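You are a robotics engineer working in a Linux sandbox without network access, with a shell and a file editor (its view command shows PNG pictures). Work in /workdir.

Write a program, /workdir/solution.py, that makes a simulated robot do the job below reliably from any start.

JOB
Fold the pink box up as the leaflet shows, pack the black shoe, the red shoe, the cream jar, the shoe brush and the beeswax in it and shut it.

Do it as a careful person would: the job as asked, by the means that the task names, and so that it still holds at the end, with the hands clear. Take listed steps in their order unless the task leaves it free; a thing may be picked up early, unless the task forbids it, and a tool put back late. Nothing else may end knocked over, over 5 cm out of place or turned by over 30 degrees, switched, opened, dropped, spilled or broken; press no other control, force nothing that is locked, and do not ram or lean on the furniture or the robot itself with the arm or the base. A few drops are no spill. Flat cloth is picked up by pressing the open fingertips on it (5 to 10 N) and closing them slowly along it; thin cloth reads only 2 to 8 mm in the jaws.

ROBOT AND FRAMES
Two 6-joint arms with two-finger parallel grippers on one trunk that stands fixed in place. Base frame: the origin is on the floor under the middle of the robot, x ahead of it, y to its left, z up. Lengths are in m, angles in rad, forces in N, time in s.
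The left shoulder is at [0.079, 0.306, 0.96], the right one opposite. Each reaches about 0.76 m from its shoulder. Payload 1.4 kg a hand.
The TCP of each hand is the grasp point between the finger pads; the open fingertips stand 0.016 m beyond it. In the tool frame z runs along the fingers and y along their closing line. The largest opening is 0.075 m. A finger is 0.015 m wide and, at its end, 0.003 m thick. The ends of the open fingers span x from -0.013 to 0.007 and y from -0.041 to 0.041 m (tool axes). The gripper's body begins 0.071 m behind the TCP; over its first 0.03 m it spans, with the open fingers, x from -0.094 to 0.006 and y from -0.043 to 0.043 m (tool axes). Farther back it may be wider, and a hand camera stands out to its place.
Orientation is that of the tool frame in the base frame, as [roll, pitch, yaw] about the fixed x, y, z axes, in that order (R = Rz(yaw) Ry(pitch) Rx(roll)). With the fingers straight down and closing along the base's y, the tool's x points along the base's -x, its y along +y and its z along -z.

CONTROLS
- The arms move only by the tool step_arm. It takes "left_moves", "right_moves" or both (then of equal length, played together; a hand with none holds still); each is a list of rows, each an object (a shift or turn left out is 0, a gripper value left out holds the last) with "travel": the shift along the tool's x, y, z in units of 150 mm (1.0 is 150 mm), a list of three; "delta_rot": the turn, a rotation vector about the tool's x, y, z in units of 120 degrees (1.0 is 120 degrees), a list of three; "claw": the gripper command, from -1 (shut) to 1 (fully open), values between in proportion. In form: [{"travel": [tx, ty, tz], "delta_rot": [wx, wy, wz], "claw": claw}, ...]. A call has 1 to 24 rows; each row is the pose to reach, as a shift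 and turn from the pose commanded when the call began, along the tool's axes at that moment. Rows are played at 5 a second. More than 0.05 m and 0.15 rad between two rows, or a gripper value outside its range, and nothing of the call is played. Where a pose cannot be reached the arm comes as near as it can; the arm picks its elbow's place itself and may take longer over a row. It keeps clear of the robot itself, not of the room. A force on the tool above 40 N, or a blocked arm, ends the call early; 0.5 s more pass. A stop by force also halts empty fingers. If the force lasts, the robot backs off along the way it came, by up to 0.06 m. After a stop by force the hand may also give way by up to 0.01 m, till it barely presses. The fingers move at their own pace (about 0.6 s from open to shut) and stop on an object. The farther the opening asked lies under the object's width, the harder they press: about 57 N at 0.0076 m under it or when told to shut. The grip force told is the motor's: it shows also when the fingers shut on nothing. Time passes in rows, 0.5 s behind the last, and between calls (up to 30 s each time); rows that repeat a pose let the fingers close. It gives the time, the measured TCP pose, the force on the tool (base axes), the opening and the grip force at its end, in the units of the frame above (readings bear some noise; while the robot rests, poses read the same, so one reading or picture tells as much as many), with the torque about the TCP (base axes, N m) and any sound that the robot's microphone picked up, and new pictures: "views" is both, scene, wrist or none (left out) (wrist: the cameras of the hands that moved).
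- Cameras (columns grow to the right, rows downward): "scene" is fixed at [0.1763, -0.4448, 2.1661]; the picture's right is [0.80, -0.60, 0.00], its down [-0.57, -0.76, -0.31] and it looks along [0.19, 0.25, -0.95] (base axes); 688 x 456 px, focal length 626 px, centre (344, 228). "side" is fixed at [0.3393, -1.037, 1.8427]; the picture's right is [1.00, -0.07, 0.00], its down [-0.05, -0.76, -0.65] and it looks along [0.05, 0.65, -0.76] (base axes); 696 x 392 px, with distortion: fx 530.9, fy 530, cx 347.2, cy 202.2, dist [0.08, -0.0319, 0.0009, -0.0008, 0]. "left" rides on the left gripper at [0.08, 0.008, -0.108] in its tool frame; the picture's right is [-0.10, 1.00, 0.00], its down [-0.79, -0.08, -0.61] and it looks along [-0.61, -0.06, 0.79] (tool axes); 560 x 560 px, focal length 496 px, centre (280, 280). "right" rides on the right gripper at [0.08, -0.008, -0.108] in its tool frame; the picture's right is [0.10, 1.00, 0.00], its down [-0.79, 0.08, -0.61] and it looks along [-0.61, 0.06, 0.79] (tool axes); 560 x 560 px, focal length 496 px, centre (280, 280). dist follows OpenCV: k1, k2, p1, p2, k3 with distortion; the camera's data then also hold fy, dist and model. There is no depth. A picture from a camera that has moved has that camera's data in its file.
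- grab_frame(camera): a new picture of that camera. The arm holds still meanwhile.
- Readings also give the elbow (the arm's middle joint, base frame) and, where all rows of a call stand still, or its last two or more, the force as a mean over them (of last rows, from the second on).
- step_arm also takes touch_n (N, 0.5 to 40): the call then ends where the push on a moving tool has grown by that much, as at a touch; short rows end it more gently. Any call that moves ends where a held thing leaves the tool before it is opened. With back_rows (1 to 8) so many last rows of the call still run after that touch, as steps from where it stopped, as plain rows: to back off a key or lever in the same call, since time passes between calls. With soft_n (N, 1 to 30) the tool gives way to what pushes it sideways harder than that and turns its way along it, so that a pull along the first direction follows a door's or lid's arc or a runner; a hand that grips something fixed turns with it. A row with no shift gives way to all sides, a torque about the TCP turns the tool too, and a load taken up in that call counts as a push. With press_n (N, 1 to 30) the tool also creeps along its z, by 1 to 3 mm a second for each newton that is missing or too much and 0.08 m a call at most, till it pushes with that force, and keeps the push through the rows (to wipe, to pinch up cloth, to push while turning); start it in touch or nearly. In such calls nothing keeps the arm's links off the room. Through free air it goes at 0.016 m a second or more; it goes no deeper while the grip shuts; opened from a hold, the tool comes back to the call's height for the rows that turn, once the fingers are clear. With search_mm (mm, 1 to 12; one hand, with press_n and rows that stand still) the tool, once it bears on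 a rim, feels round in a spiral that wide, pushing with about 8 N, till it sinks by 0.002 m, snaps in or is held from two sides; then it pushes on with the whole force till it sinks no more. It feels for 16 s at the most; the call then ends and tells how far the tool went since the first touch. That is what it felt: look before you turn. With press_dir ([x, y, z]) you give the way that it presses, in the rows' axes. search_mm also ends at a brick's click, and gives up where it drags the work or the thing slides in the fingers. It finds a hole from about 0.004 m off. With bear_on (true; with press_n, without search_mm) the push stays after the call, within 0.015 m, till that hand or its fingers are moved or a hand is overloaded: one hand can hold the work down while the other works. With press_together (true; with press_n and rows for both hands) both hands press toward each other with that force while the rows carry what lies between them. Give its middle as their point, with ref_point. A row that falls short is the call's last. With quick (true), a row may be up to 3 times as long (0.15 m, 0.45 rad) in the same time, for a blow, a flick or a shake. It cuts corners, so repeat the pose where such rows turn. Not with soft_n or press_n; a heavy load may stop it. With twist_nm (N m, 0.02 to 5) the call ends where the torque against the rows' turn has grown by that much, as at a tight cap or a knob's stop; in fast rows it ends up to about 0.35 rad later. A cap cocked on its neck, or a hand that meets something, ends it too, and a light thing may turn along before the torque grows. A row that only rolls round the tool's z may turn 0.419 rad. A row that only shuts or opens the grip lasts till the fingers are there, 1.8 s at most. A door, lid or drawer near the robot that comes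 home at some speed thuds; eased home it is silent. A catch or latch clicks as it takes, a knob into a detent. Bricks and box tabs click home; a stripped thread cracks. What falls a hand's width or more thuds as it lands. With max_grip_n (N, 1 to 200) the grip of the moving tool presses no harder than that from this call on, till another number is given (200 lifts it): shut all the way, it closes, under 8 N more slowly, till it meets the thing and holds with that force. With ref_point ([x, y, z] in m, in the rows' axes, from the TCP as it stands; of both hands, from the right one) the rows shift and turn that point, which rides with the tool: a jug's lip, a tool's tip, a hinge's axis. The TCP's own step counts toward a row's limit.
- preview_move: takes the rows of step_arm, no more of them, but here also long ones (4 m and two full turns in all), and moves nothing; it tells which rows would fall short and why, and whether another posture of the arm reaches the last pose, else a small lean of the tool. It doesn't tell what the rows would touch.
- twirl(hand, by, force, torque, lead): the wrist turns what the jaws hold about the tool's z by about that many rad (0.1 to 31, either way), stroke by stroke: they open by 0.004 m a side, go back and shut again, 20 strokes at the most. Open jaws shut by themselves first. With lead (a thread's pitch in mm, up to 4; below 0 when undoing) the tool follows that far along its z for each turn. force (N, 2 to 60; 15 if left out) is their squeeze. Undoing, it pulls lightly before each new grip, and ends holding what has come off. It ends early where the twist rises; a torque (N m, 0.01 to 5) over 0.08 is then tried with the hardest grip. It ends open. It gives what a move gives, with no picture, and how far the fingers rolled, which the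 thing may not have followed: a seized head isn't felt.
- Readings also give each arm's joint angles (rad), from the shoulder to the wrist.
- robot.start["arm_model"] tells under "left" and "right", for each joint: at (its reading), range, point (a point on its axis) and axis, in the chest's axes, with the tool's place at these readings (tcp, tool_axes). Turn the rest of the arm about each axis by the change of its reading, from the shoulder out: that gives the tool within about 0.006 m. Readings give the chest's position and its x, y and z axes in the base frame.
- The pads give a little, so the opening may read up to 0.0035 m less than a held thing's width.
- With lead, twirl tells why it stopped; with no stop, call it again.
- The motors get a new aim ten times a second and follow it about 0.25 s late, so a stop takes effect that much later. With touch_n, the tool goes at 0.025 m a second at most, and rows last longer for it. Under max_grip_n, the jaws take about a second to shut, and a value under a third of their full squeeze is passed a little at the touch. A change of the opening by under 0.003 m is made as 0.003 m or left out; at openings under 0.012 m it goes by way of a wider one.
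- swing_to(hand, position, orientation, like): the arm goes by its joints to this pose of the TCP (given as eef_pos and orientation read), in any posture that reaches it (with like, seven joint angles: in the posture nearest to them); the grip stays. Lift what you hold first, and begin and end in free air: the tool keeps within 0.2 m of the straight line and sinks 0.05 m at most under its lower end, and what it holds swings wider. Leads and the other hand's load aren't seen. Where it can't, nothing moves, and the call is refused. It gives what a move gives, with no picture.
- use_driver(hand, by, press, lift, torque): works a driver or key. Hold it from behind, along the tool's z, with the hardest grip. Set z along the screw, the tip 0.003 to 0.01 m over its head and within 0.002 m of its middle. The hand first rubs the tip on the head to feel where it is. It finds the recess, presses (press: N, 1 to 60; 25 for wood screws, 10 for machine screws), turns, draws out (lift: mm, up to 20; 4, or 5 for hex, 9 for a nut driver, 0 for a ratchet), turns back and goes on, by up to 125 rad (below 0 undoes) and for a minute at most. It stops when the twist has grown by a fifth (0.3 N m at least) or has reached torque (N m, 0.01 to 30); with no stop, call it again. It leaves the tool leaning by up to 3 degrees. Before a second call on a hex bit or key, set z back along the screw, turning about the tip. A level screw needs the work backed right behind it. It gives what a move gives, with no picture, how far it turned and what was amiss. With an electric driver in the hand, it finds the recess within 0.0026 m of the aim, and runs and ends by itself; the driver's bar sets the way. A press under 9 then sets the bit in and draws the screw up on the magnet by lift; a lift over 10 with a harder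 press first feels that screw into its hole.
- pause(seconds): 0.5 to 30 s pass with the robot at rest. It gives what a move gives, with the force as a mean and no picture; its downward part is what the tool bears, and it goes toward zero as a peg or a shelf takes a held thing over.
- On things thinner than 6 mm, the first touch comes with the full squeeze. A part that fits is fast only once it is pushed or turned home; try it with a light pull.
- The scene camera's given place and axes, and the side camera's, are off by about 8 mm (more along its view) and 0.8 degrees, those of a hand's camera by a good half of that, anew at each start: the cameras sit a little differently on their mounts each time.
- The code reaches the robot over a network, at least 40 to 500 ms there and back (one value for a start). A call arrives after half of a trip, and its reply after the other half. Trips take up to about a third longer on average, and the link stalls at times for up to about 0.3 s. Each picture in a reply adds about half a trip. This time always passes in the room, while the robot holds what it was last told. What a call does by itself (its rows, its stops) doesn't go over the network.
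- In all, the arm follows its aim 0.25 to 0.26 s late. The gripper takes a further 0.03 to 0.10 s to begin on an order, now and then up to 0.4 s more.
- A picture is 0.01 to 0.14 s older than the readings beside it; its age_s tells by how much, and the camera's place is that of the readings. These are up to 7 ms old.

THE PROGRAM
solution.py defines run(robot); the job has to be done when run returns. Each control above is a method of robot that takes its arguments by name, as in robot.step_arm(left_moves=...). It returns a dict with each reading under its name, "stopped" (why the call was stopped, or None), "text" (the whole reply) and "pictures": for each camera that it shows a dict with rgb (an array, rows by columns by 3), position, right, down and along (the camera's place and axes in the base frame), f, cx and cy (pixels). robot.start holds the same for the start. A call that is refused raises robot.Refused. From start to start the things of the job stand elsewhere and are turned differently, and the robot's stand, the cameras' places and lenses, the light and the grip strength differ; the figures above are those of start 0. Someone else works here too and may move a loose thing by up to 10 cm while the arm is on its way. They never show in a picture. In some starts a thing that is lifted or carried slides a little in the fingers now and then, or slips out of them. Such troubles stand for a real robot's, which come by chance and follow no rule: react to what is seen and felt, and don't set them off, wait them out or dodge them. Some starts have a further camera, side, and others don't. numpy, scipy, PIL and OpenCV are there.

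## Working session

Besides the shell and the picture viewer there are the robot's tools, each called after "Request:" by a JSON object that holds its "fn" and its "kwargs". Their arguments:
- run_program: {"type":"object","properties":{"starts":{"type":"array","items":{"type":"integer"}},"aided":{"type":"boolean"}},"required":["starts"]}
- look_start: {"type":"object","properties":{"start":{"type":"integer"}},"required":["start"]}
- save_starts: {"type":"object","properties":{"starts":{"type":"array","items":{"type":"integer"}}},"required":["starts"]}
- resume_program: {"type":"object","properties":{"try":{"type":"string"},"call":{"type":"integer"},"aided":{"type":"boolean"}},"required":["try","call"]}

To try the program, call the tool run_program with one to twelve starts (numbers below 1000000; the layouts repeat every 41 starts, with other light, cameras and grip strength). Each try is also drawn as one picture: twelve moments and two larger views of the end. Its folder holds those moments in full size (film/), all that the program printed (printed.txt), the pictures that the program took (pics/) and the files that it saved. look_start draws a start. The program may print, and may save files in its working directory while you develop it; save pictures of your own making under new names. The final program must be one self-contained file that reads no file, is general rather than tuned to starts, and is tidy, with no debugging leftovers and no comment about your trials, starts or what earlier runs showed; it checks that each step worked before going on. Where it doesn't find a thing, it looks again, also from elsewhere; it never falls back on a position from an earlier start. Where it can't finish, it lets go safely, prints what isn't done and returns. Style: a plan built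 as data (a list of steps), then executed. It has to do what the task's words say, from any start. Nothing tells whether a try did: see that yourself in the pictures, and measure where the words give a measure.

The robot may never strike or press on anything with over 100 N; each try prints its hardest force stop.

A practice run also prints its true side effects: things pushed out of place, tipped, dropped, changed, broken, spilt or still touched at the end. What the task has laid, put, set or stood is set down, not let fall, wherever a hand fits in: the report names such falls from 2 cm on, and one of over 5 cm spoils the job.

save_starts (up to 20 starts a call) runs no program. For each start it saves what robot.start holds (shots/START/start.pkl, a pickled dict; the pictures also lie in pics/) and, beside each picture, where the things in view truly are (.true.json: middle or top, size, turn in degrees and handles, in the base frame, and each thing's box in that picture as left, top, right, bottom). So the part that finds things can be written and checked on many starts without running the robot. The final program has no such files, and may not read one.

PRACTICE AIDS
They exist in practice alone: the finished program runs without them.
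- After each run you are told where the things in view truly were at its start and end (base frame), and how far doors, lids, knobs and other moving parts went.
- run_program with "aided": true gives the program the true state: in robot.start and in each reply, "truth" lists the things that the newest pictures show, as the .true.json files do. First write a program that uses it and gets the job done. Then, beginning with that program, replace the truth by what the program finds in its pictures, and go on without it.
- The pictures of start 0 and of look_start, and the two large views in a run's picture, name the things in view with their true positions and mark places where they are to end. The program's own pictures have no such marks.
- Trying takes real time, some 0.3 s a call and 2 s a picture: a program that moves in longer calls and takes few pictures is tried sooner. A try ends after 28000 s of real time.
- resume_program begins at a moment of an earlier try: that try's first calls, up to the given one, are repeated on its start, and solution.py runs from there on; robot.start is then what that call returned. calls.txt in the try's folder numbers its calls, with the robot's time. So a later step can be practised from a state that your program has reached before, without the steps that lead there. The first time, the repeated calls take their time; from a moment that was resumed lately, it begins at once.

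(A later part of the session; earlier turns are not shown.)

View /workdir/v/a.png

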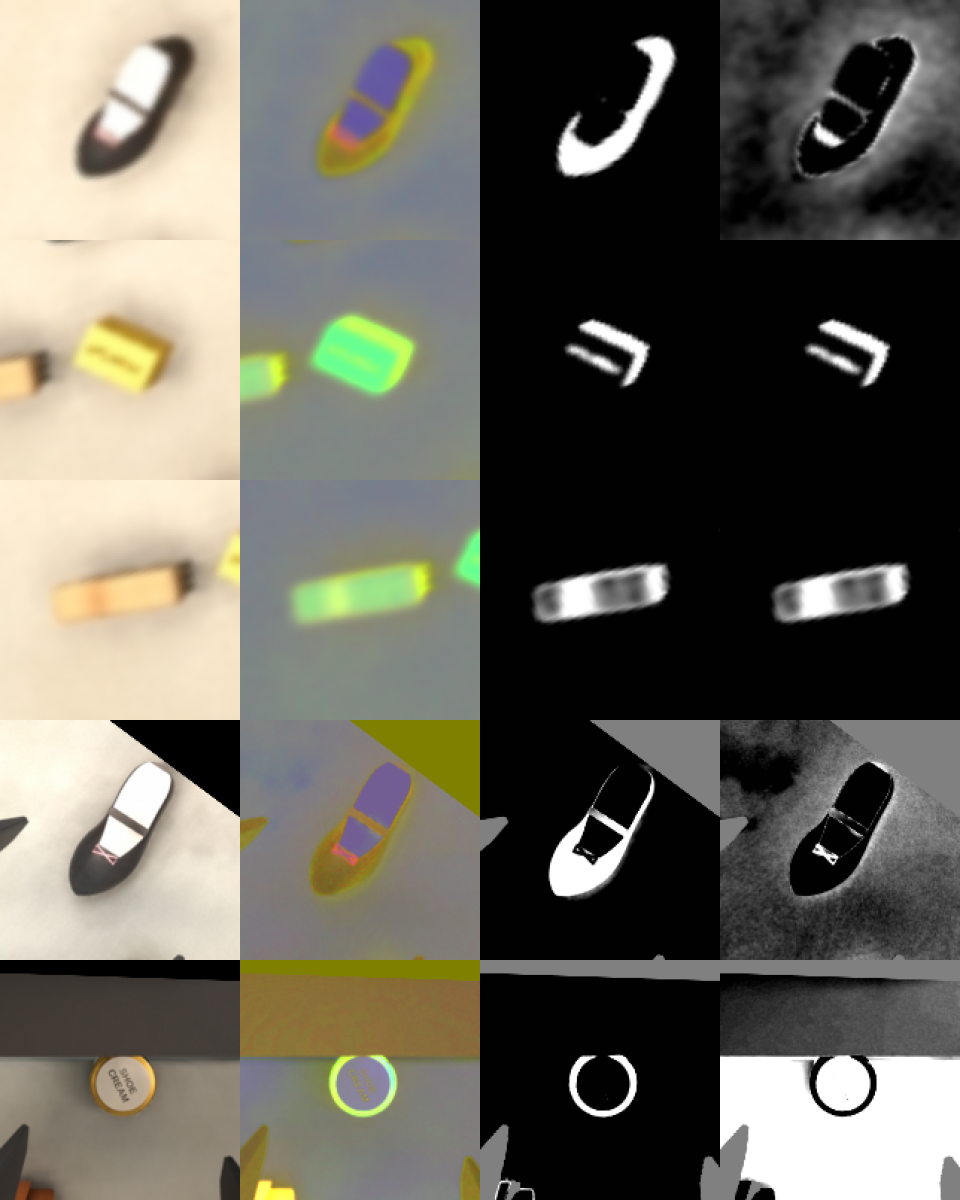

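Request:
{"fn": "save_starts", "kwargs": {"starts": [1000,1001,1002,1003,1004,1005,1006,1007,1008,1009,1010,1011,1012,1013,1014,1015,1016,1017,1018,1019]}}

```text
shots/1000: start.pkl, pics/000_scene.true.json, pics/000_right.true.json, pics/000_left.true.json, pics/000_side.true.json
shots/1001: start.pkl, pics/000_scene.true.json, pics/000_right.true.json, pics/000_left.true.json, pics/000_side.true.json
shots/1002: start.pkl, pics/000_scene.true.json, pics/000_right.true.json, pics/000_left.true.json, pics/000_side.true.json
shots/1003: start.pkl, pics/000_scene.true.json, pics/000_right.true.json, pics/000_left.true.json, pics/000_side.true.json
shots/1004: start.pkl, pics/000_scene.true.json, pics/000_right.true.json, pics/000_left.true.json, pics/000_side.true.json
shots/1005: start.pkl, pics/000_scene.true.json, pics/000_right.true.json, pics/000_left.true.json, pics/000_side.true.json
shots/1006: start.pkl, pics/000_scene.true.json, pics/000_right.true.json, pics/000_left.true.json, pics/000_side.true.json
shots/1007: start.pkl, pics/000_scene.true.json, pics/000_right.true.json, pics/000_left.true.json, pics/000_side.true.json
shots/1008: start.pkl, pics/000_scene.true.json, pics/000_right.true.json, pics/000_left.true.json, pics/000_side.true.json
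shots/1009: start.pkl, pics/000_scene.true.json, pics/000_right.true.json, pics/000_left.true.json, pics/000_side.true.json
shots/1010: start.pkl, pics/000_scene.true.json, pics/000_right.true.json, pics/000_left.true.json, pics/000_side.true.json
shots/1011: start.pkl, pics/000_scene.true.json, pics/000_right.true.json, pics/000_left.true.json, pics/000_side.true.json
shots/1012: start.pkl, pics/000_scene.true.json, pics/000_right.true.json, pics/000_left.true.json, pics/000_side.true.json
shots/1013: start.pkl, pics/000_scene.true.json, pics/000_right.true.json, pics/000_left.true.json, pics/000_side.true.json
shots/1014: start.pkl, pics/000_scene.true.json, pics/000_right.true.json, pics/000_left.true.json, pics/000_side.true.json
shots/1015: start.pkl, pics/000_scene.true.json, pics/000_right.true.json, pics/000_left.true.json, pics/000_side.true.json
shots/1016: start.pkl, pics/000_scene.true.json, pics/000_right.true.json, pics/000_left.true.json, pics/000_side.true.json
shots/1017: start.pkl, pics/000_scene.true.json, pics/000_right.true.json, pics/000_left.true.json, pics/000_side.true.json
shots/1018: start.pkl, pics/000_scene.true.json, pics/000_right.true.json, pics/000_left.true.json, pics/000_side.true.json
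shots/1019: start.pkl, pics/000_scene.true.json, pics/000_right.true.json, pics/000_left.true.json, pics/000_side.true.json
```

```bash
cd /workdir; ls shots | wc -l; ls shots | sort -n | tr '\n' ' '; df -h . | tail -1; ls runs/114_start346/view_07[4-6]*; cat > t_tmp2.py <<'EOF'
from vdev import *
fs=sorted(glob.glob('runs/114_start346/view_07[4-6]*'))[:4]
I=[]
for f in fs:
    v,W,d=saved_view(f); print(f,d['camera'],W.camera(v)[:3,3]); I.append(v.raw)
mont(I,4,size=(380,380))
EOF
python3 t_tmp2.py; cat t_top.py | head -40
```

```text
80
0 1 2 3 4 5 6 7 8 9 10 11 12 13 14 15 16 17 18 19 20 21 22 23 24 25 26 27 28 29 30 31 32 33 34 35 36 37 38 39 40 41 42 43 44 45 46 47 48 49 50 51 52 53 54 55 56 57 58 59 1000 1001 1002 1003 1004 1005 1006 1007 1008 1009 1010 1011 1012 1013 1014 1015 1016 1017 1018 1019 /dev/vda        252G   18G   65G  21% /
runs/114_start346/view_0744.pkl
runs/114_start346/view_0747.pkl
runs/114_start346/view_0753.pkl
runs/114_start346/view_0760.pkl
runs/114_start346/view_0763.pkl
runs/114_start346/view_0744.pkl scene [  77.   175.5 1816. ]
runs/114_start346/view_0747.pkl right [ 133.9 -388.1 1014.6]
runs/114_start346/view_0753.pkl right [ 113.9 -380.2  919.8]
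runs/114_start346/view_0760.pkl scene [  77.2  175.5 1816.1]
from vdev import *
import glob
name='shoe brush'
for r,s,lo,hi in ((113,325,778,900),(104,13,611,800)):
  for f in sorted(glob.glob(f'runs/{r:03d}_start{s}/view_*.pkl')):
    c=int(f[-8:-4])
    if not lo<=c<=hi: continue
    v,W,d=V(r,s,c); t=d['truth'][name]
    if name not in d['seen']: continue
    ctr=np.array(t['centre'][:2])*1000; out=[]
    for look in [LOOKS[name],*TOPPLED[name]]:
        sc,p=match_thing(v,W,name,look,ctr,26,range(0,look[3],15),2.0,0)
        if p is not None:
            x,y,yaw=place_of(p); sc,p=match_thing(v,W,name,look,(x,y),10,yaw+np.arange(-12,13,2),1.0,0)
        out.append('%.2f %s'%(sc,None if p is None else np.round(place_of(p)-(*ctr,0))))
    print(r,s,c,d['camera'],'tilt',t['tilt'],'yaw',t['yaw'],t['size'],'steep %.0f'%steepness(W.camera(v)[:3,3],np.r_[ctr,750]),*out,sep=' | ')
```

View /workdir/v/a.png

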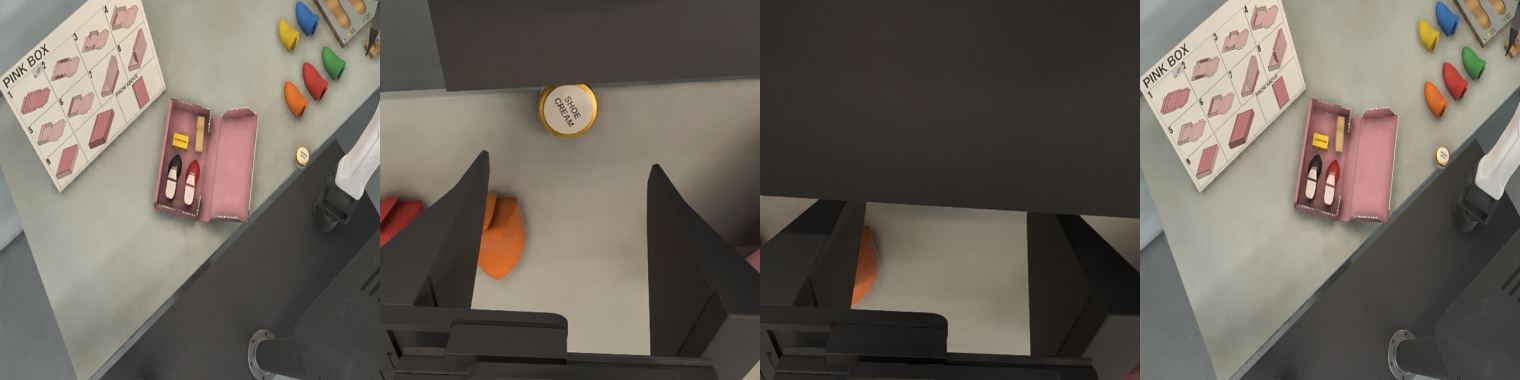

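```bash
cd /workdir && cat > t_eval.py <<'EOF'
from vdev import *
import multiprocessing as mp
def one(n):
    s,v,T=start_view(n); W=World(); out=[]
    for name in THINGS:
        if name not in T: continue
        c=np.array(T[name]['centre'][:2])*1000
        sc,p=see_thing(v,W,name,[c],30)
        out.append((n,name,sc,np.inf if p is None else length(p[:2,3]-c), 0 if p is None else abs(wrap(place_of(p)[2]-T[name]['yaw']+90,180)),c,(v.rgb[...,0]>250).mean()))
    return out
if __name__=='__main__':
    ns=sorted(int(d) for d in os.listdir('shots') if os.path.exists(f'shots/{d}/start.pkl'))
    with mp.Pool(2) as P: R=sum(P.map(one,ns),[])
    pickle.dump(R,open(sys.argv[1],'wb'))
    for name in THINGS:
        r=[x for x in R if x[1]==name]; sc=np.array([x[2] for x in r])
        print(name,len(r),'pct',np.round(np.percentile(sc,[2,5,10,25,50,90]),2).tolist(),'low:',[(x[0],round(float(x[2]),2)) for x in r if x[2]<SURE[name]+0.03])
EOF
time python3 t_eval.py v/ev0.pkl
```

```text
black shoe 80 pct [0.0, 0.02, 0.09, 0.21, 0.51, 0.71] low: [(6, 0.44), (8, 0.13), (10, 0.42), (11, 0.01), (13, 0.3), (15, 0.39), (16, 0.12), (19, 0.01), (20, 0.04), (21, 0.08), (22, 0.38), (24, 0.14), (27, 0.32), (28, 0.21), (30, 0.39), (32, 0.08), (35, 0.34), (36, 0.3), (37, 0.09), (39, 0.3), (47, 0.2), (49, 0.36), (51, 0.1), (52, 0.0), (53, 0.11), (54, 0.34), (57, 0.12), (58, 0.02), (59, 0.44), (1000, 0.0), (1001, 0.36), (1004, 0.35), (1005, 0.21), (1006, 0.13), (1008, 0.13), (1012, 0.36), (1013, 0.37), (1018, 0.18)]
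red shoe 80 pct [0.0, 0.0, 0.03, 0.32, 0.63, 0.71] low: [(1, 0.0), (3, 0.09), (9, 0.12), (10, 0.26), (11, 0.0), (14, 0.06), (19, 0.17), (20, 0.03), (22, 0.01), (24, 0.36), (35, 0.03), (36, 0.0), (37, 0.34), (40, 0.32), (50, 0.09), (52, 0.42), (58, 0.07), (59, 0.0), (1001, 0.0), (1004, 0.0), (1006, 0.11), (1008, 0.38), (1012, 0.0), (1016, 0.27), (1017, 0.34), (1018, 0.31)]
cream jar 80 pct [0.0, 0.11, 0.17, 0.43, 0.56, 0.68] low: [(3, 0.14), (8, 0.38), (16, 0.21), (23, 0.16), (25, 0.28), (31, 0.17), (37, 0.13), (41, 0.0), (44, 0.0), (53, 0.0), (57, 0.11), (1007, 0.33), (1009, 0.18), (1011, 0.39), (1012, 0.0), (1014, 0.23), (1015, 0.22), (1019, 0.38)]
shoe brush 80 pct [0.25, 0.26, 0.33, 0.79, 0.84, 0.86] low: [(3, 0.52), (5, 0.63), (6, 0.28), (16, 0.33), (18, 0.25), (22, 0.5), (25, 0.56), (34, 0.33), (37, 0.26), (39, 0.28), (49, 0.26), (59, 0.24), (1000, 0.33), (1002, 0.13)]
beeswax 80 pct [0.0, 0.07, 0.41, 0.76, 0.81, 0.85] low: [(5, 0.0), (6, 0.07), (10, 0.11), (16, 0.49), (18, 0.37), (26, 0.48), (28, 0.51), (47, 0.0), (1000, 0.41), (1002, 0.62), (1005, 0.0), (1009, 0.52), (1014, 0.0), (1017, 0.13), (1018, 0.48)]
real	0m19.565s
user	0m37.488s
sys	0m0.382s
```

Request:
{"fn": "save_starts", "kwargs": {"starts": [1020,1021,1022,1023,1024,1025,1026,1027,1028,1029,1030,1031,1032,1033,1034,1035,1036,1037,1038,1039]}}

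```text
shots/1020: start.pkl, pics/000_scene.true.json, pics/000_right.true.json, pics/000_left.true.json, pics/000_side.true.json
shots/1021: start.pkl, pics/000_scene.true.json, pics/000_right.true.json, pics/000_left.true.json, pics/000_side.true.json
shots/1022: start.pkl, pics/000_scene.true.json, pics/000_right.true.json, pics/000_left.true.json, pics/000_side.true.json
shots/1023: start.pkl, pics/000_scene.true.json, pics/000_right.true.json, pics/000_left.true.json, pics/000_side.true.json
shots/1024: start.pkl, pics/000_scene.true.json, pics/000_right.true.json, pics/000_left.true.json, pics/000_side.true.json
shots/1025: start.pkl, pics/000_scene.true.json, pics/000_right.true.json, pics/000_left.true.json, pics/000_side.true.json
shots/1026: start.pkl, pics/000_scene.true.json, pics/000_right.true.json, pics/000_left.true.json, pics/000_side.true.json
shots/1027: start.pkl, pics/000_scene.true.json, pics/000_right.true.json, pics/000_left.true.json, pics/000_side.true.json
shots/1028: start.pkl, pics/000_scene.true.json, pics/000_right.true.json, pics/000_left.true.json, pics/000_side.true.json
shots/1029: start.pkl, pics/000_scene.true.json, pics/000_right.true.json, pics/000_left.true.json, pics/000_side.true.json
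shots/1030: start.pkl, pics/000_scene.true.json, pics/000_right.true.json, pics/000_left.true.json, pics/000_side.true.json
shots/1031: start.pkl, pics/000_scene.true.json, pics/000_right.true.json, pics/000_left.true.json, pics/000_side.true.json
shots/1032: start.pkl, pics/000_scene.true.json, pics/000_right.true.json, pics/000_left.true.json, pics/000_side.true.json
shots/1033: start.pkl, pics/000_scene.true.json, pics/000_right.true.json, pics/000_left.true.json, pics/000_side.true.json
shots/1034: start.pkl, pics/000_scene.true.json, pics/000_right.true.json, pics/000_left.true.json, pics/000_side.true.json
shots/1035: start.pkl, pics/000_scene.true.json, pics/000_right.true.json, pics/000_left.true.json, pics/000_side.true.json
shots/1036: start.pkl, pics/000_scene.true.json, pics/000_right.true.json, pics/000_left.true.json, pics/000_side.true.json
shots/1037: start.pkl, pics/000_scene.true.json, pics/000_right.true.json, pics/000_left.true.json, pics/000_side.true.json
shots/1038: start.pkl, pics/000_scene.true.json, pics/000_right.true.json, pics/000_left.true.json, pics/000_side.true.json
shots/1039: start.pkl, pics/000_scene.true.json, pics/000_right.true.json, pics/000_left.true.json, pics/000_side.true.json
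```

```bash
cd /workdir && cat > t_tmp.py <<'EOF'
from ed import *
sub('d_see.py', '''        """For each pixel that shows the table, 1 where it has a colour and -1 where it has not."""
        low, high = np.array(colour, np.float32).T
        return np.clip(np.minimum(self.tints - low, high - self.tints) / np.float32([0.02, 0.03, 0.1]), -1, 1).min(2) * self.unhidden
''', '''        """For each pixel that shows the table, 1 where it has a colour and -1 where it has not. Glare hides some of a tint."""
        low, high = np.array(colour, np.float32).T
        most = self.tints + np.clip((self.rgb - 246) / 6, 0, 1) * np.float32([0.08, 0.05, 0])
        return np.clip(np.minimum(most - low, high - self.tints) / np.float32([0.02, 0.03, 0.1]), -1, 1).min(2) * self.unhidden
''')
sub('a_geom.py', '''def distance_to(block, points):
    return length(np.maximum(np.maximum(block[0] - points, points - block[1]), 0))
''', '''def distance_to(block, points):
    return length(np.maximum(np.maximum(block[0] - points, points - block[1]), 0))


def past_beam(eye, points):
    """By how much the sight from an eye down to points passes the beam's top."""
    share = np.clip((eye[..., 2:] - BEAM[1, 2]) / np.maximum(eye[..., 2:] - points[..., 2:], 1), 0, 1)
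    return distance_to(BEAM, eye + (points - eye) * share)
''')
sub('d_things.py', '''    in_view, coloured, pale = (from_above(view, world, image, centre[0] + steps, centre[1] + steps, height)
                               for image in (view.unhidden, view.votes(colour), view.votes(patch_colour or colour)))
    eye = world.camera(view)[:3, 3] - (*centre, TABLE)
''', '''    eye, xs, ys = world.camera(view)[:3, 3], centre[0] + steps, centre[1] + steps
    clear = past_beam(eye, plane(xs, ys, height)) > 2
    in_view, coloured, pale = (from_above(view, world, image, xs, ys, height) * clear
                               for image in (view.unhidden, view.votes(colour), view.votes(patch_colour or colour)))
    eye = eye - (*centre, TABLE)
''')
sub('d_things.py', '''def from_above(view, world, image, xs, ys, height=0.0):
    """An image resampled on a level plane over the table, its rows along x."""
    points = np.stack(np.meshgrid(xs, ys, [TABLE + height], indexing="ij"), -1)[:, :, 0]
    pixels = view.pixels(apply(inverse(world.camera(view)), points)).astype(np.float32)
''', '''def plane(xs, ys, height):
    return np.stack(np.meshgrid(xs, ys, [TABLE + height], indexing="ij"), -1)[:, :, 0]


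def from_above(view, world, image, xs, ys, height=0.0):
    """An image resampled on a level plane over the table, its rows along x."""
    pixels = view.pixels(apply(inverse(world.camera(view)), plane(xs, ys, height))).astype(np.float32)
''')
sub('d_things.py', "shift(centre[0] + steps[half + row], centre[1] + steps[half + column], TABLE + floor)", "shift(xs[half + row], ys[half + column], TABLE + floor)")
sub('d_things.py', '''def see_thing(view, world, name, centres, reach, floor=0.0):
    """The best match of a thing within reach of some places, and its pose. One that is not seen upright may have toppled."""
    best = 0.0, None
    for look in [LOOKS[name], *TOPPLED.get(name, ())]:
''', '''def see_thing(view, world, name, centres, reach, handled, floor=0.0):
    """The best match of a thing within reach of some places, and its pose. One that has been handled may have toppled."""
    best = 0.0, None
    for look in [LOOKS[name], *TOPPLED.get(name, []) * handled]:
''')
sub('e_start.py', "see_thing(view, cell.world, name, centres, reach)", "see_thing(view, cell.world, name, centres, reach, name in cell.handled)")
sub('h_pack.py', "[expected[:2, 3]], 26, expected[2, 3] - TABLE)", "[expected[:2, 3]], 26, name in cell.handled, expected[2, 3] - TABLE)")
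sub('h_pack.py', '''    arm.settle(1.5)
    arm.move(pick.at(0, pick.gap), step=12)
''', '''    arm.settle(1.5)
    cell.handled.add(name)
    arm.move(pick.at(0, pick.gap), step=12)
''')
sub('h_pack.py', '''    cell.drawn.append(name)
''', '''    cell.drawn.append(name)
    cell.handled.add(name)
''')
sub('c_arm.py', "self.put_aside, self.drawn, self.holder = set(), [], None", "self.handled, self.put_aside, self.drawn, self.holder = set(), set(), [], None")
sub('e_start.py', '''def steepness(eye, target):
    return bearing(length((eye - target)[..., :2]), (eye - target)[..., 2])
''', '''def steepness(eye, target):
    """How steeply an eye looks down on a target, unless the beam is in its way."""
    return bearing(length((eye - target)[..., :2]), (eye - target)[..., 2]) * (past_beam(eye, np.asarray(target)) > 10)
''')
EOF
python3 t_tmp.py; cat > t_eval.py <<'EOF'
import sys,re
src=open('/workdir/vdev.py').read()
OLD=sys.argv[1]=='old'
exec(src.replace('/workdir/src/','/workdir/old/src20/') if OLD else src)
import multiprocessing as mp
def see(v,W,name,c,reach,floor=0): return see_thing(v,W,name,c,reach,floor) if OLD else see_thing(v,W,name,c,reach,False,floor)
def one(d):
    out=[]; fs=sorted(glob.glob(d+'/view_*.pkl')); log=open(d+'/log.txt').read()
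    m=re.findall(r'CHECKPOINT (\d+)',log)
    if not m: return []
    first=int(m[0]); i8=log.find('STAGE 8'); m8=re.findall(r'CHECKPOINT (\d+)',log[i8:]) if i8>0 else []
    want={first}|({int(m8[0])} if m8 else set())
    sel=[f for f in fs if int(f[-8:-4]) in want]
    sel+=[f for f in fs if m8 and int(m8[0])<int(f[-8:-4])<int(m8[0])+140]
    for f in sel:
        cam=pickle.load(open(f,'rb'))['camera']; c=int(f[-8:-4])
        if cam=='scene' and c not in want: continue
        v,W,dd=saved_view(f)
        for name in THINGS:
            if name not in dd['seen'] or name in dd['packed']: continue
            t=dd['truth'][name]; ce=np.array(t['centre'])*1000
            if ce[2]>757 or (t.get('tilt') or 0)>10: continue
            e=W.camera(v)[:3,3]; px=v.pixels(apply(inverse(W.camera(v)),ce))
            if cam!='scene' and (length(e-ce)>300 or abs(px[0]-280)>110 or not 60<px[1]<330 or bearing(length((e-ce)[:2]),(e-ce)[2])<42): continue
            sc,p=see(v,W,name,[ce[:2]],26)
            out.append((d[5:].replace('_start',':')+':%d'%c,cam,name,float(sc),np.inf if p is None else float(length(p[:2,3]-ce[:2])),ce[:2].round()))
    return out
if __name__=='__main__':
    ds=[d for r in (108,109,111,112,113,114) for d in sorted(glob.glob(f'runs/{r}_*')) if os.path.exists(d+'/log.txt')]
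    with mp.Pool(2) as P: R=sum(P.map(one,ds,1),[])
    pickle.dump(R,open(f'v/ev_{sys.argv[1]}.pkl','wb'))
    for scene in (True,False):
      for name in THINGS:
        r=[x for x in R if x[2]==name and (x[1]=='scene')==scene]; sc=np.array([x[3] for x in r])
        print('scene' if scene else 'hand',name,len(r),'pct',np.round(np.percentile(sc,[2,5,10,25,50,90]),2).tolist(),'low:',[(x[0],round(x[3],2)) for x in r if x[3]<(SURE[name] if scene else LIKELY[name]+0.05)])
EOF
time python3 t_eval.py old; python3 t_eval.py new
```

```text
scene black shoe 131 pct [0.29, 0.44, 0.52, 0.63, 0.68, 0.73] low: [('108:139:557', 0.27), ('108:143:575', 0.22), ('109:233:572', 0.41), ('109:242:114', 0.3), ('111:264:590', 0.33), ('114:329:611', 0.11), ('114:341:627', 0.38)]
scene red shoe 131 pct [0.13, 0.33, 0.54, 0.61, 0.67, 0.73] low: [('108:140:618', 0.14), ('108:142:664', 0.23), ('108:185:107', 0.39), ('108:185:748', 0.39), ('109:217:610', 0.21), ('109:228:544', 0.11), ('109:242:777', 0.0), ('111:279:565', 0.1), ('113:314:642', 0.26)]
scene cream jar 131 pct [0.35, 0.42, 0.49, 0.56, 0.62, 0.71] low: [('109:228:544', 0.35), ('111:269:105', 0.18), ('111:269:762', 0.2), ('111:277:632', 0.34)]
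scene shoe brush 131 pct [0.72, 0.8, 0.82, 0.84, 0.85, 0.86] low: [('114:329:611', 0.58)]
scene beeswax 131 pct [0.73, 0.75, 0.76, 0.8, 0.82, 0.85] low: [('114:329:611', 0.34)]
hand black shoe 112 pct [0.33, 0.39, 0.5, 0.58, 0.65, 0.7] low: [('108:140:626', 0.31), ('113:333:788', 0.34), ('114:329:656', 0.32), ('114:329:665', 0.19)]
hand red shoe 126 pct [0.5, 0.62, 0.65, 0.67, 0.7, 0.77] low: []
hand cream jar 104 pct [0.72, 0.75, 0.79, 0.81, 0.84, 0.87] low: []
hand shoe brush 152 pct [0.82, 0.83, 0.84, 0.86, 0.87, 0.92] low: []
hand beeswax 173 pct [0.81, 0.82, 0.85, 0.88, 0.89, 0.93] low: [('111:278:627', 0.36), ('111:278:636', 0.34)]
scene black shoe 131 pct [0.32, 0.46, 0.52, 0.63, 0.68, 0.73] low: [('108:139:557', 0.27), ('108:143:575', 0.22), ('109:233:572', 0.41), ('109:242:114', 0.3), ('111:264:590', 0.33), ('114:341:627', 0.38)]
scene red shoe 131 pct [0.13, 0.33, 0.57, 0.62, 0.67, 0.73] low: [('108:140:618', 0.14), ('108:142:664', 0.23), ('108:185:107', 0.39), ('108:185:748', 0.39), ('109:217:610', 0.21), ('109:228:544', 0.11), ('109:242:777', 0.0), ('111:279:565', 0.1), ('113:314:642', 0.26)]
scene cream jar 131 pct [0.35, 0.45, 0.49, 0.56, 0.62, 0.71] low: [('109:228:544', 0.35), ('111:269:105', 0.18), ('111:269:762', 0.2), ('111:277:632', 0.34)]
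scene shoe brush 131 pct [0.75, 0.8, 0.82, 0.84, 0.85, 0.86] low: []
scene beeswax 131 pct [0.73, 0.75, 0.76, 0.8, 0.82, 0.85] low: [('114:329:611', 0.54)]
hand black shoe 112 pct [0.37, 0.44, 0.51, 0.59, 0.65, 0.7] low: [('108:140:626', 0.31), ('113:333:788', 0.34)]
hand red shoe 126 pct [0.56, 0.65, 0.66, 0.67, 0.7, 0.77] low: []
hand cream jar 104 pct [0.75, 0.76, 0.79, 0.81, 0.84, 0.87] low: []
hand shoe brush 152 pct [0.82, 0.83, 0.84, 0.86, 0.87, 0.92] low: []
hand beeswax 173 pct [0.81, 0.82, 0.85, 0.88, 0.89, 0.93] low: [('111:278:627', 0.36), ('111:278:636', 0.34)]
real	1m39.465s
user	3m11.031s
sys	0m1.760s
```

```bash
cd /workdir && cat > t_tmp2.py <<'EOF'
from vdev import *
I=[]
for a,name in [('108:140:626','black shoe'),('113:333:788','black shoe'),('111:278:627','beeswax'),('114:329:611','beeswax'),('114:341:627','black shoe'),('109:242:114','black shoe'),('108:139:557','black shoe'),('108:185:107','red shoe'),('111:269:105','cream jar'),('111:277:632','cream jar'),('113:314:642','red shoe'),('111:264:590','black shoe')]:
    r,s,c=map(int,a.split(':'))
    v,W,d=V(r,s,c); t=d['truth'][name]; ce=np.array(t['centre'])*1000
    st=np.arange(-80,81,1.0); h=THINGS[name][2]-3
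    rgb=from_above(v,W,v.rgb,ce[0]+st,ce[1]+st,h)
    col,_,(pc,_),_=LOOKS[name]
    A=from_above(v,W,v.votes(col),ce[0]+st,ce[1]+st,h); b=from_above(v,W,v.votes(pc or col),ce[0]+st,ce[1]+st,h)
    I+=[rgb,np.dstack([128+127*A,128+127*b,128+0*b])]
    print(a,name,ce.round(),rgb[80,80],np.round(from_above(v,W,v.tints,ce[0]+st,ce[1]+st,h)[[70,80,88],[70,80,88]].astype(float),2).tolist())
mont(I,6,size=(220,220))
EOF
python3 t_tmp2.py
```

```text
108:140:626 black shoe [ 307. -574.  755.] [172.6 163.4 153.9] [[0.03, -0.01, 0.9], [0.03, -0.01, 0.96], [0.04, -0.01, 1.04]]
113:333:788 black shoe [306. 242. 755.] [130.2 109.5  99.7] [[0.06, 0.01, 0.77], [0.06, 0.01, 0.79], [0.04, 0.0, 0.82]]
111:278:627 beeswax [ 339. -354.  751.] [193.3 153.4  60.7] [[0.1, 0.46, 1.16], [0.1, 0.39, 1.14], [0.21, -0.05, 0.72]]
114:329:611 beeswax [ 475. -415.  751.] [222.2 197.1  83.1] [[-0.02, 0.27, 1.08], [0.03, 0.35, 0.92], [0.0, 0.33, 0.98]]
114:341:627 black shoe [275. 369. 755.] [166.3 145.1 131.7] [[0.03, -0.01, 0.78], [0.04, -0.0, 1.03], [0.08, -0.03, 0.62]]
109:242:114 black shoe [361. 240. 755.] [192.9 179.7 171. ] [[0.06, 0.02, 0.21], [0.05, -0.01, 1.05], [0.09, -0.02, 0.73]]
108:139:557 black shoe [273. 369. 755.] [142.4 133.  127.8] [[0.04, -0.01, 0.71], [0.04, -0.01, 0.99], [0.03, -0.0, 0.75]]
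108:185:107 red shoe [195. 190. 755.] [199.1 177.2 156.2] [[0.08, -0.01, 1.01], [0.04, -0.0, 1.1], [0.08, -0.01, 1.13]]
111:269:105 cream jar [ 464. -445.  755.] [211.9 186.3 156.7] [[0.05, 0.06, 1.14], [0.04, 0.05, 1.37], [0.02, 0.15, 1.26]]
111:277:632 cream jar [ 211. -376.  755.] [191.1 179.7 145.5] [[0.04, 0.05, 1.06], [0.04, 0.09, 1.37], [0.06, 0.14, 0.96]]
113:314:642 red shoe [ 504. -279.  755.] [202.  168.9 149.3] [[0.15, -0.01, 0.85], [0.07, 0.0, 1.33], [0.14, 0.01, 1.13]]
111:264:590 black shoe [467. 286. 755.] [224.9 202.2 187.7] [[0.12, -0.01, 0.78], [0.04, -0.01, 1.24], [0.03, -0.01, 1.03]]
```

View /workdir/v/a.png

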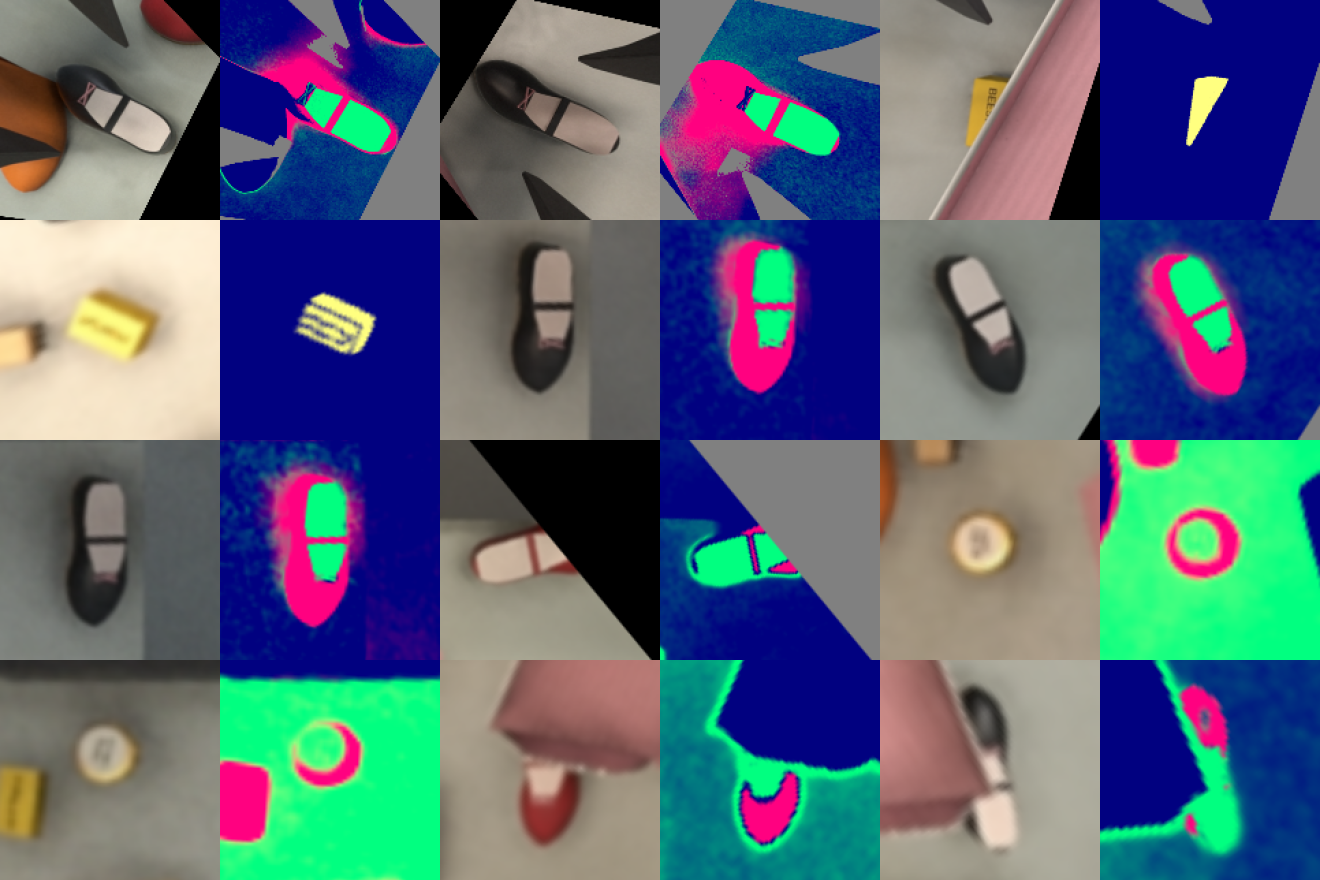

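```bash
cd /workdir && cat > t_tmp.py <<'EOF'
from ed import *
sub('d_see.py', "np.clip((self.rgb - 246) / 6, 0, 1)", "np.clip((cv2.dilate(self.rgb, None) - 246) / 6, 0, 1)")
sub('d_things.py', '''TOPPLED = {''', '''SHADED = {"black shoe": [(((-1, 0.1), (-1, 1), (-1, 0.38)), SHOE, (((0.01, 0.14), (-0.09, 0.06), (0.4, 9)), INSOLE[1]), 360)]}
TOPPLED = {''')
sub('d_things.py', "[LOOKS[name], *TOPPLED.get(name, []) * handled]", "[LOOKS[name], *SHADED.get(name, []), *TOPPLED.get(name, []) * handled]")
sub('d_things.py', '''        if best[0] > SURE[name] and look is LOOKS[name]:''', '''        if best[0] > SURE[name] + 0.15:''')
EOF
python3 t_tmp.py; (python3 t_eval.py new > v/ev_new.txt &) ; ./sb.sh 114 325 "no place to put" 8 6 | cut -c1-220 | head -40;  ./sb.sh 114 325 "not between the jaws" 22 4 | cut -c1-220 | head -90
```

```text
 squeezed 3.4
 squeezed 3.3
 squeezed 3.2
 181 over tip [-20.4 13.7] P [ 4.2 -0.3 -3.6] g2.2/50 SR148 FR-28 BR-28
 183 rel tip [ 7.9 77.2] P [-0.2 -0.3 0.1] g24.1/0 FR-13 BR-13
 survey [ 415.8 -146.2 103.2] FR-13 BR-14 | 415 -146 z742 yaw103 t0 missing [] bla[3 0] red[1 2] cre[4 1] sho[ 5 -1] bee[ 4 -1]
== station [400. 120. 75.] 1.04
== leg [ 415.8 -146.2 103.2] [400. 120. 75.] 15 of 15 left
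Setback: there is no place to put the black shoe aside
 survey [ 415.7 -145.5 103.2] FR-13 BR-14 | 415 -146 z742 yaw103 t0 missing [] bla[3 0] red[1 2] cre[4 1] sho[ 5 -1] bee[ 4 -1]
== station [420. 90. 60.] 1.02
== leg [ 415.7 -145.5 103.2] [420. 90. 60.] 13 of 13 left
Setback: there is no place to put the black shoe aside
 survey [ 415.9 -145.2 103.1] SR82 FR-13 BR-14 | 415 -146 z742 yaw103 t0 missing [] bla[3 0] red[2 2] cre[4 1] sho[ 5 -1] bee[ 4 -1]
== station [400. -75. 97.5] 1.04
 224 anch tip [40.7 -1.4] P [-10.6 -0.1 -1.9] g75.0/0 FR-13 BR-13
 225 10 tip [40.3 4.8] P [-11. 0.1 1.6] g75.0/0 SL9 FR-13 BR-13
 226 14 tip [40. 7.5] P [-11. 0.1 2.2] g75.0/0 SL12 FR-13 BR-13
 227 18 tip [39.3 11.4] P [-11. 0.1 2.3] g75.0/0 SL18 FR-13 BR-13
 228 22 tip [39.2 11.6] P [-11.1 0.2 2.6] g75.0/0 SL18 FR-13 BR-13
 229 26 tip [39.2 11.7] P [-11.3 0.4 3. ] g75.0/1 SL18 FR-13 BR-13
 230 30 tip [39.1 11.8] P [-11.5 0.5 3.3] g75.0/0 SL18 FR-13 BR-13
 231 34 tip [ 8.2 15.7] P [-5.5 0.6 2. ] g75.0/0 SL4 FR-13 BR-13
 241 anch tip [40.8 -1.3] P [-7.8 0. -2. ] g75.0/0 SL4 FR-13 BR-13
 !! 242 right hand out of reach, approached as far as the arm can: row 18 (row 18: the arm would meet the other arm; short by 0.005 m and 0.017 rad)
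 243 up tip [24.1 30.4] P [-7.2 0.5 2.3] g75.0/0 SL56 FR-13 BR-13
 survey [399.8 -78.1 97.4] SL46 FR-12 BR-14 | 398 -72 z741 yaw97 t0 missing [] bla[3 0] red[2 2] cre[4 1] sho[ 5 -1] bee[ 4 -1]
== station [ 400. -105. 105.] 0.45
== leg [399.8 -78.1 97.4] [ 400. -105. 105.] 3 of 3 left
 check ['left'] True [3.7 0.5]
 254 hold miss [-0.1 -1.2 -0.6] P [-0. 0.2 0.3] g2.1/50 FR-13 BR-13
 survey [ 401. -105.6 104.7] SL46 FR-12 BR-14 | 399 -101 z742 yaw105 t0 missing [] bla[3 0] red[1 2] cre[4 1] sho[ 5 -1] bee[ 4 -1]
== DO left side score 14 at [ 401. -105.6 104.7] Clamp r{sense1, along0, pitch0}
 check ['right'] True [0. 0.]
 265 astride tip [17.9 11.3] P [ 0. -0.1 0.2] g46.9/0 SL27
 267 clamped tip [-2. 23.4] P [ 0.5 0.2 -4. ] g5.6/32 SL50
 squeezed 0.0
Setback: the left side is not between the jaws
 survey [390.5 -74.9 106.3] SL48 FR-12 BR-14 | 388 -69 z742 yaw107 t0 missing [] bla[3 0] red[2 2] cre[4 1] sho[ 5 -1] bee[ 4 -1]
== station [ 400. -145. 105.] 0.42
== leg [390.5 -74.9 106.3] [ 400. -145. 105.] 5 of 5 left
 check ['left'] True [3.1 0.7]
```

```bash
cd /workdir && ./sb.sh 114 342 "a move was stopped" 14 6 | cut -c1-200; ./sb.sh 114 344 "not between" 26 4 | cut -c1-200;  ./sb.sh 114 341 "not between" 26 4 | cut -c1-200; ./sb.sh 114 325 "did not come down" 10 10 | cut -c1-200
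```

```text
== STAGE 0 calibrate the arms
 survey [ 388.9 -103.6 3.9] | 391 -106 z741 yaw4 t0 missing [] bla[ 1 -2] red[1 2] cre[-5 3] sho[-5 -1] bee[-5 0]
 survey [ 400.3 -108.4 3.8] | 391 -106 z741 yaw4 t0 missing [] bla[13 -7] red[13 -2] cre[ 6 -2] sho[ 6 -6] bee[ 6 -5]
 survey [ 400. -108.3 3.8] | 391 -106 z741 yaw4 t0 missing [] bla[13 -7] red[13 -2] cre[ 6 -2] sho[ 6 -6] bee[ 5 -5]
 survey [ 400.8 -107.7 3.8] | 391 -106 z741 yaw4 t0 missing [] bla[13 -7] red[14 -2] cre[ 6 -1] sho[ 6 -6] bee[ 6 -4]
== STAGE 1 bring the things within reach
== STAGE 2 fold up the sides
== station [ 380. -105. 112.5] 2.77
== leg [ 400.8 -107.7 3.8] [ 375. -120. 77.9] 18 of 26 [(array([ 95., 130.]), 15), (array([-100., -140.]), 0)]
 check ('left', 'right') True [1.1 0.2]
 !! 67 stopped in row 13 (right hand): the force on the tool passed its limit at 40 N (the readings are from after the stop); the commanded pose is now the measured one
Setback: a move was stopped (stopped in row 13 (right hand): the force on the tool passed its limit at 40 N (the readings are from after the stop); the commanded pose is 
 survey [ 354.4 -125.8 55.6] | 347 -123 z741 yaw56 t0 missing [] bla[13 -7] red[14 -2] cre[ 6 -1] sho[ 7 -6] bee[ 6 -4]
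== DO right side score 14 at [ 354.4 -125.8 55.6] SideStroke l{sense-1, along0, pitch-30} Hold r{}
 check ['right', 'left'] True [1.1 0. ]
 91 hold miss [-0.3 -0.6 -0.1] P [ -0.1 2.3 -22.6] g74.8/0 
 check ['left', 'right'] True [0.6 0. ]
 101 anch tip [41.3 -0.6] P [-11.2 0.2 -2.2] g75.1/0 
 119 22 tip [38.6 12.3] P [-11.2 -0.3 2.1] g75.1/1 SR19
 120 26 tip [38.5 12.4] P [-11.3 -0.2 2.4] g75.1/0 SR18
 121 30 tip [37.5 15.4] P [-11.3 -0.2 1.4] g75.1/0 SR23
 130 anch tip [41.3 -1.7] P [-7.8 -0.1 -1.8] g75.1/0 SR6
 131 up tip [ 1.9 36.6] P [-4.5 -0.2 -0.2] g75.1/0 
 survey [ 358.5 -122.1 96.5] SR46 | 360 -119 z741 yaw97 t0 missing [] bla[ 3 -3] red[ 4 -4] cre[-3 -1] sho[ 0 -4] bee[-1 -4]
== DO left side score 16 at [ 358.5 -122.1 96.5] SideStroke r{sense1, along0, pitch20} Hold l{}
 check ['left', 'right'] True [0.8 0.2]
 146 hold miss [-1.5 1.7 -2.1] P [ -0.3 -0.7 -22.4] g74.7/0 SR45
 check ['right', 'left'] True [0.6 0.2]
 152 anch tip [40.6 -1.1] P [-10.5 -0.1 -2. ] g75.1/0 SR45
 153 10 tip [40.8 4.8] P [-10.9 -0. 1.6] g75.1/0 SL8 SR45
 154 14 tip [40.5 6.8] P [-10.9 -0. 2.5] g75.1/0 SL10 SR45
 155 18 tip [39.5 10.6] P [-10.9 -0.1 2.6] g75.1/0 SL16 SR45
 156 22 tip [39.2 11.1] P [-11.1 0.1 2.9] g75.1/0 SL16 SR45
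 157 26 tip [38.2 13.7] P [-11.1 0.2 2.2] g75.1/0 SL21 SR45
 158 30 tip [37.3 16.3] P [-11.2 0.1 1.5] g75.1/0 SL25 SR45
 167 anch tip [40.7 -1.1] P [-7.6 -0. -2.1] g75.1/0 SL7 SR45
 168 up tip [12.3 35. ] P [-5.4 -0.1 -0. ] g75.1/0 SL76 SR45
 survey [ 358.5 -122.2 96.6] SL41 SR46 | 360 -118 z741 yaw97 t0 SL37 missing [] bla[ 3 -3] red[ 4 -4] cre[-3 -1] sho[ 0 -5] bee[-1 -4]
== DO left side score 14 at [ 358.5 -122.2 96.6] Clamp r{sense1, along0, pitch0}
 check ['right'] True [0.6 0.2]
 180 astride tip [17.8 10.6] P [-0.2 -0.1 -0.2] g47.0/0 SL37
 182 clamped tip [-2. 20.2] P [ 0.2 0.2 -4.4] g7.4/10 SL59
 squeezed 3.0
 squeezed 0.0
Setback: the left side is not between the jaws
 survey [369.5 -71. 95.3] SL5 SR46 | 371 -68 z742 yaw96 t0 missing [] bla[ 3 -3] red[ 4 -4] cre[-3 -1] sho[ 0 -4] bee[-1 -4]
== DO left side score 22 at [369.5 -71. 95.3] SideStroke r{sense1, along0, pitch20} Hold l{}
 check ['left', 'right'] True [0.9 0.2]
 201 hold miss [-1.9 0.8 -1.8] P [ -0.3 -0.6 -22.4] g74.7/0 SL28 SR45
 look black shoe 0.66 [ 0. 0. -0.1] 71
 164 down miss [0.4 0.2 1.6] P [-0.4 0.2 -1.3] g39.3/16 
 look black shoe 0.73 [0. 0. 0.] 77
 survey [376.6 -29.7 82.4] SL38 SR26 | 389 -31 z741 yaw83 t0 missing ['black shoe'] red[-8 2] cre[-11 1] sho[-10 1] bee[-11 0] bla[-8 4]
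== leg [376.6 -29.7 82.4] [360. 90. 75.] 10 of 10 [(array([ 100., -140.]), 15), (array([-105., 88.]), 0)]
 check ('left', 'right') True [1.4 0. ]
 survey [364.4 73.4 78.6] SL38 SR26 | 375 71 z742 yaw79 t0 missing ['black shoe'] red[-8 2] cre[-11 2] sho[-10 1] bee[-11 0] bla[-8 4]
== leg [364.4 73.4 78.6] [360. 90. 75.] 2 of 2 [(array([ 100., -140.]), 15), (array([-105., 88.]), 0)]
 check ('left', 'right') True [0.9 0.1]
 survey [361.8 87.1 77. ] SL38 SR27 | 372 85 z742 yaw77 t0 missing ['black shoe'] red[-8 3] cre[-11 2] sho[-10 2] bee[-11 1] bla[-8 4]
== DO left side score 11 at [361.8 87.1 77. ] Clamp l{sense1, along0, pitch-10}
 check ['left'] True [1.2 0.2]
 206 astride tip [17.6 11.8] P [-0. 0.2 -0.5] g47.0/0 SL37
 208 clamped tip [-2.3 23.4] P [ 1.1 0.1 -3.8] g2.5/28 SL78
 !! 210 left hand out of reach, approached as far as the arm can: row 1 (row 1: the arm can't take that pose from this posture; short by 0.0 m and 0.052 rad)
 squeezed 3.2
 squeezed 3.2
 squeezed 3.2
 214 over tip [-17.6 15.7] P [ 3.4 0.5 -3.5] g2.0/56 SL150 FL-34 BL-35
 216 rel tip [ 4. 76.7] P [-1.7 -2.6 2. ] g24.0/0 FL-16 BL-16
 survey [363.6 84.1 76.5] SR27 FL-17 BL-12 | 374 81 z742 yaw77 t0 missing ['black shoe'] red[-8 3] cre[-11 2] sho[-10 2] bee[-11 1] bla[-8 4]
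== station [360. 90. 75.] 0.49
== DO right side score 11 at [363.6 84.1 76.5] Clamp l{sense-1, along0, pitch-10}
 check ['left'] True [2.5 0. ]
 225 astride tip [16.5 7.8] P [ 0.1 0. -0.3] g47.0/0 
 227 clamped tip [1.9 8.8] P [0.2 0.3 0.8] g0.0/42 
Setback: the right side is not between the jaws
 survey [364. 83.7 76.5] FL-18 BL-11 | 374 81 z742 yaw77 t0 missing ['black shoe'] red[-7 3] cre[-11 2] sho[-10 2] bee[-11 1] bla[-8 4]
== DO right side score 18 at [364. 83.7 76.5] SideStroke l{sense-1, along0, pitch20} Hold r{}
 check ['right', 'left'] True [0.7 0. ]
 242 hold miss [-2.9 2. -3.6] P [ 1.7 2.5 -21.4] g75.0/0 FL-16 BL-16
 look shoe brush 0.82 [-1. -2. 2.] 47
 913 astride miss [0.9 0.1 1.7] P [ 0.3 -0.3 -0.3] g56.5/0 BW28 WL87
 914 gripped miss [ 0.5 -0.5 -0.3] P [-0.6 0.3 0.4] g28.1/19 BW28 WL87
 look shoe brush 0.41 [36. 32. 14.9] 16
 920 down miss [11.3 -6.1 12.8] P [ 3.9 -0.6 -8.6] g27.9/18 BW28 WL87 WR87 FLAP67
 921 down miss [12. -5.4 12.8] P [ 3. -0.7 -7.8] g27.9/18 BW28 WL87 WR87 FLAP67
 922 down miss [12.4 -5.7 12.8] P [ 2.4 -0.7 -7.3] g27.9/18 BW28 WL87 WR87 FLAP67
 look shoe brush 0.48 [-2. -1. 12.9] 16
 928 down miss [ 2.3 -3.5 3.7] P [-0.5 0.1 0.1] g27.8/17 BW28 WL87
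 look shoe brush 0.90 [3. 0. 2.] 41
Setback: the shoe brush did not come down to its place
 survey [ 442.6 -101.9 149.2] SL93 SR94 BL93 BW27 WL92 WR94 FLAP73 | 440 -102 z741 yaw149 t0 WL87 WR87 FLAP67 missing [] sho[ 4 -1] red[3 1] cre[1 1] bee[ 2 -1] bla[3 4]
== aside shoe brush 10 right [ 698. -389. 124.] [ 356. -423. 0.]
== DO shoe brush score 12 at [ 442.6 -101.9 149.2] Grasp r{}(0, -45, 0) c12 Grasp r{}(0, -45, 0) c8
 look shoe brush 0.83 [-1. -3. 2.] 46
 948 astride miss [-1.2 -1.3 -0.6] P [ 0.2 0.2 -0.1] g56.9/0 BW28 WL87
 949 gripped miss [-2.5 -1.7 -3. ] P [-0.1 0.4 0.3] g27.1/18 BW28 WL87
 look shoe brush 0.45 [-35. -6. -2.1] 16
 957 down miss [ 3.4 -1.2 3.6] P [ 1.3 0.2 -2.4] g26.8/17 BW28 WL87 WR87 FLAP67
 look shoe brush 0.89 [-3. -2. 4.] 41
 survey [ 442.6 -101.8 149.2] SL93 SR94 BL93 BW26 WL92 WR94 FLAP73 | 440 -102 z741 yaw149 t0 WL87 WR87 FLAP67 missing [] sho[3 0] red[3 1] cre[1 1] bee[ 2 -1] bla[3 4]
```

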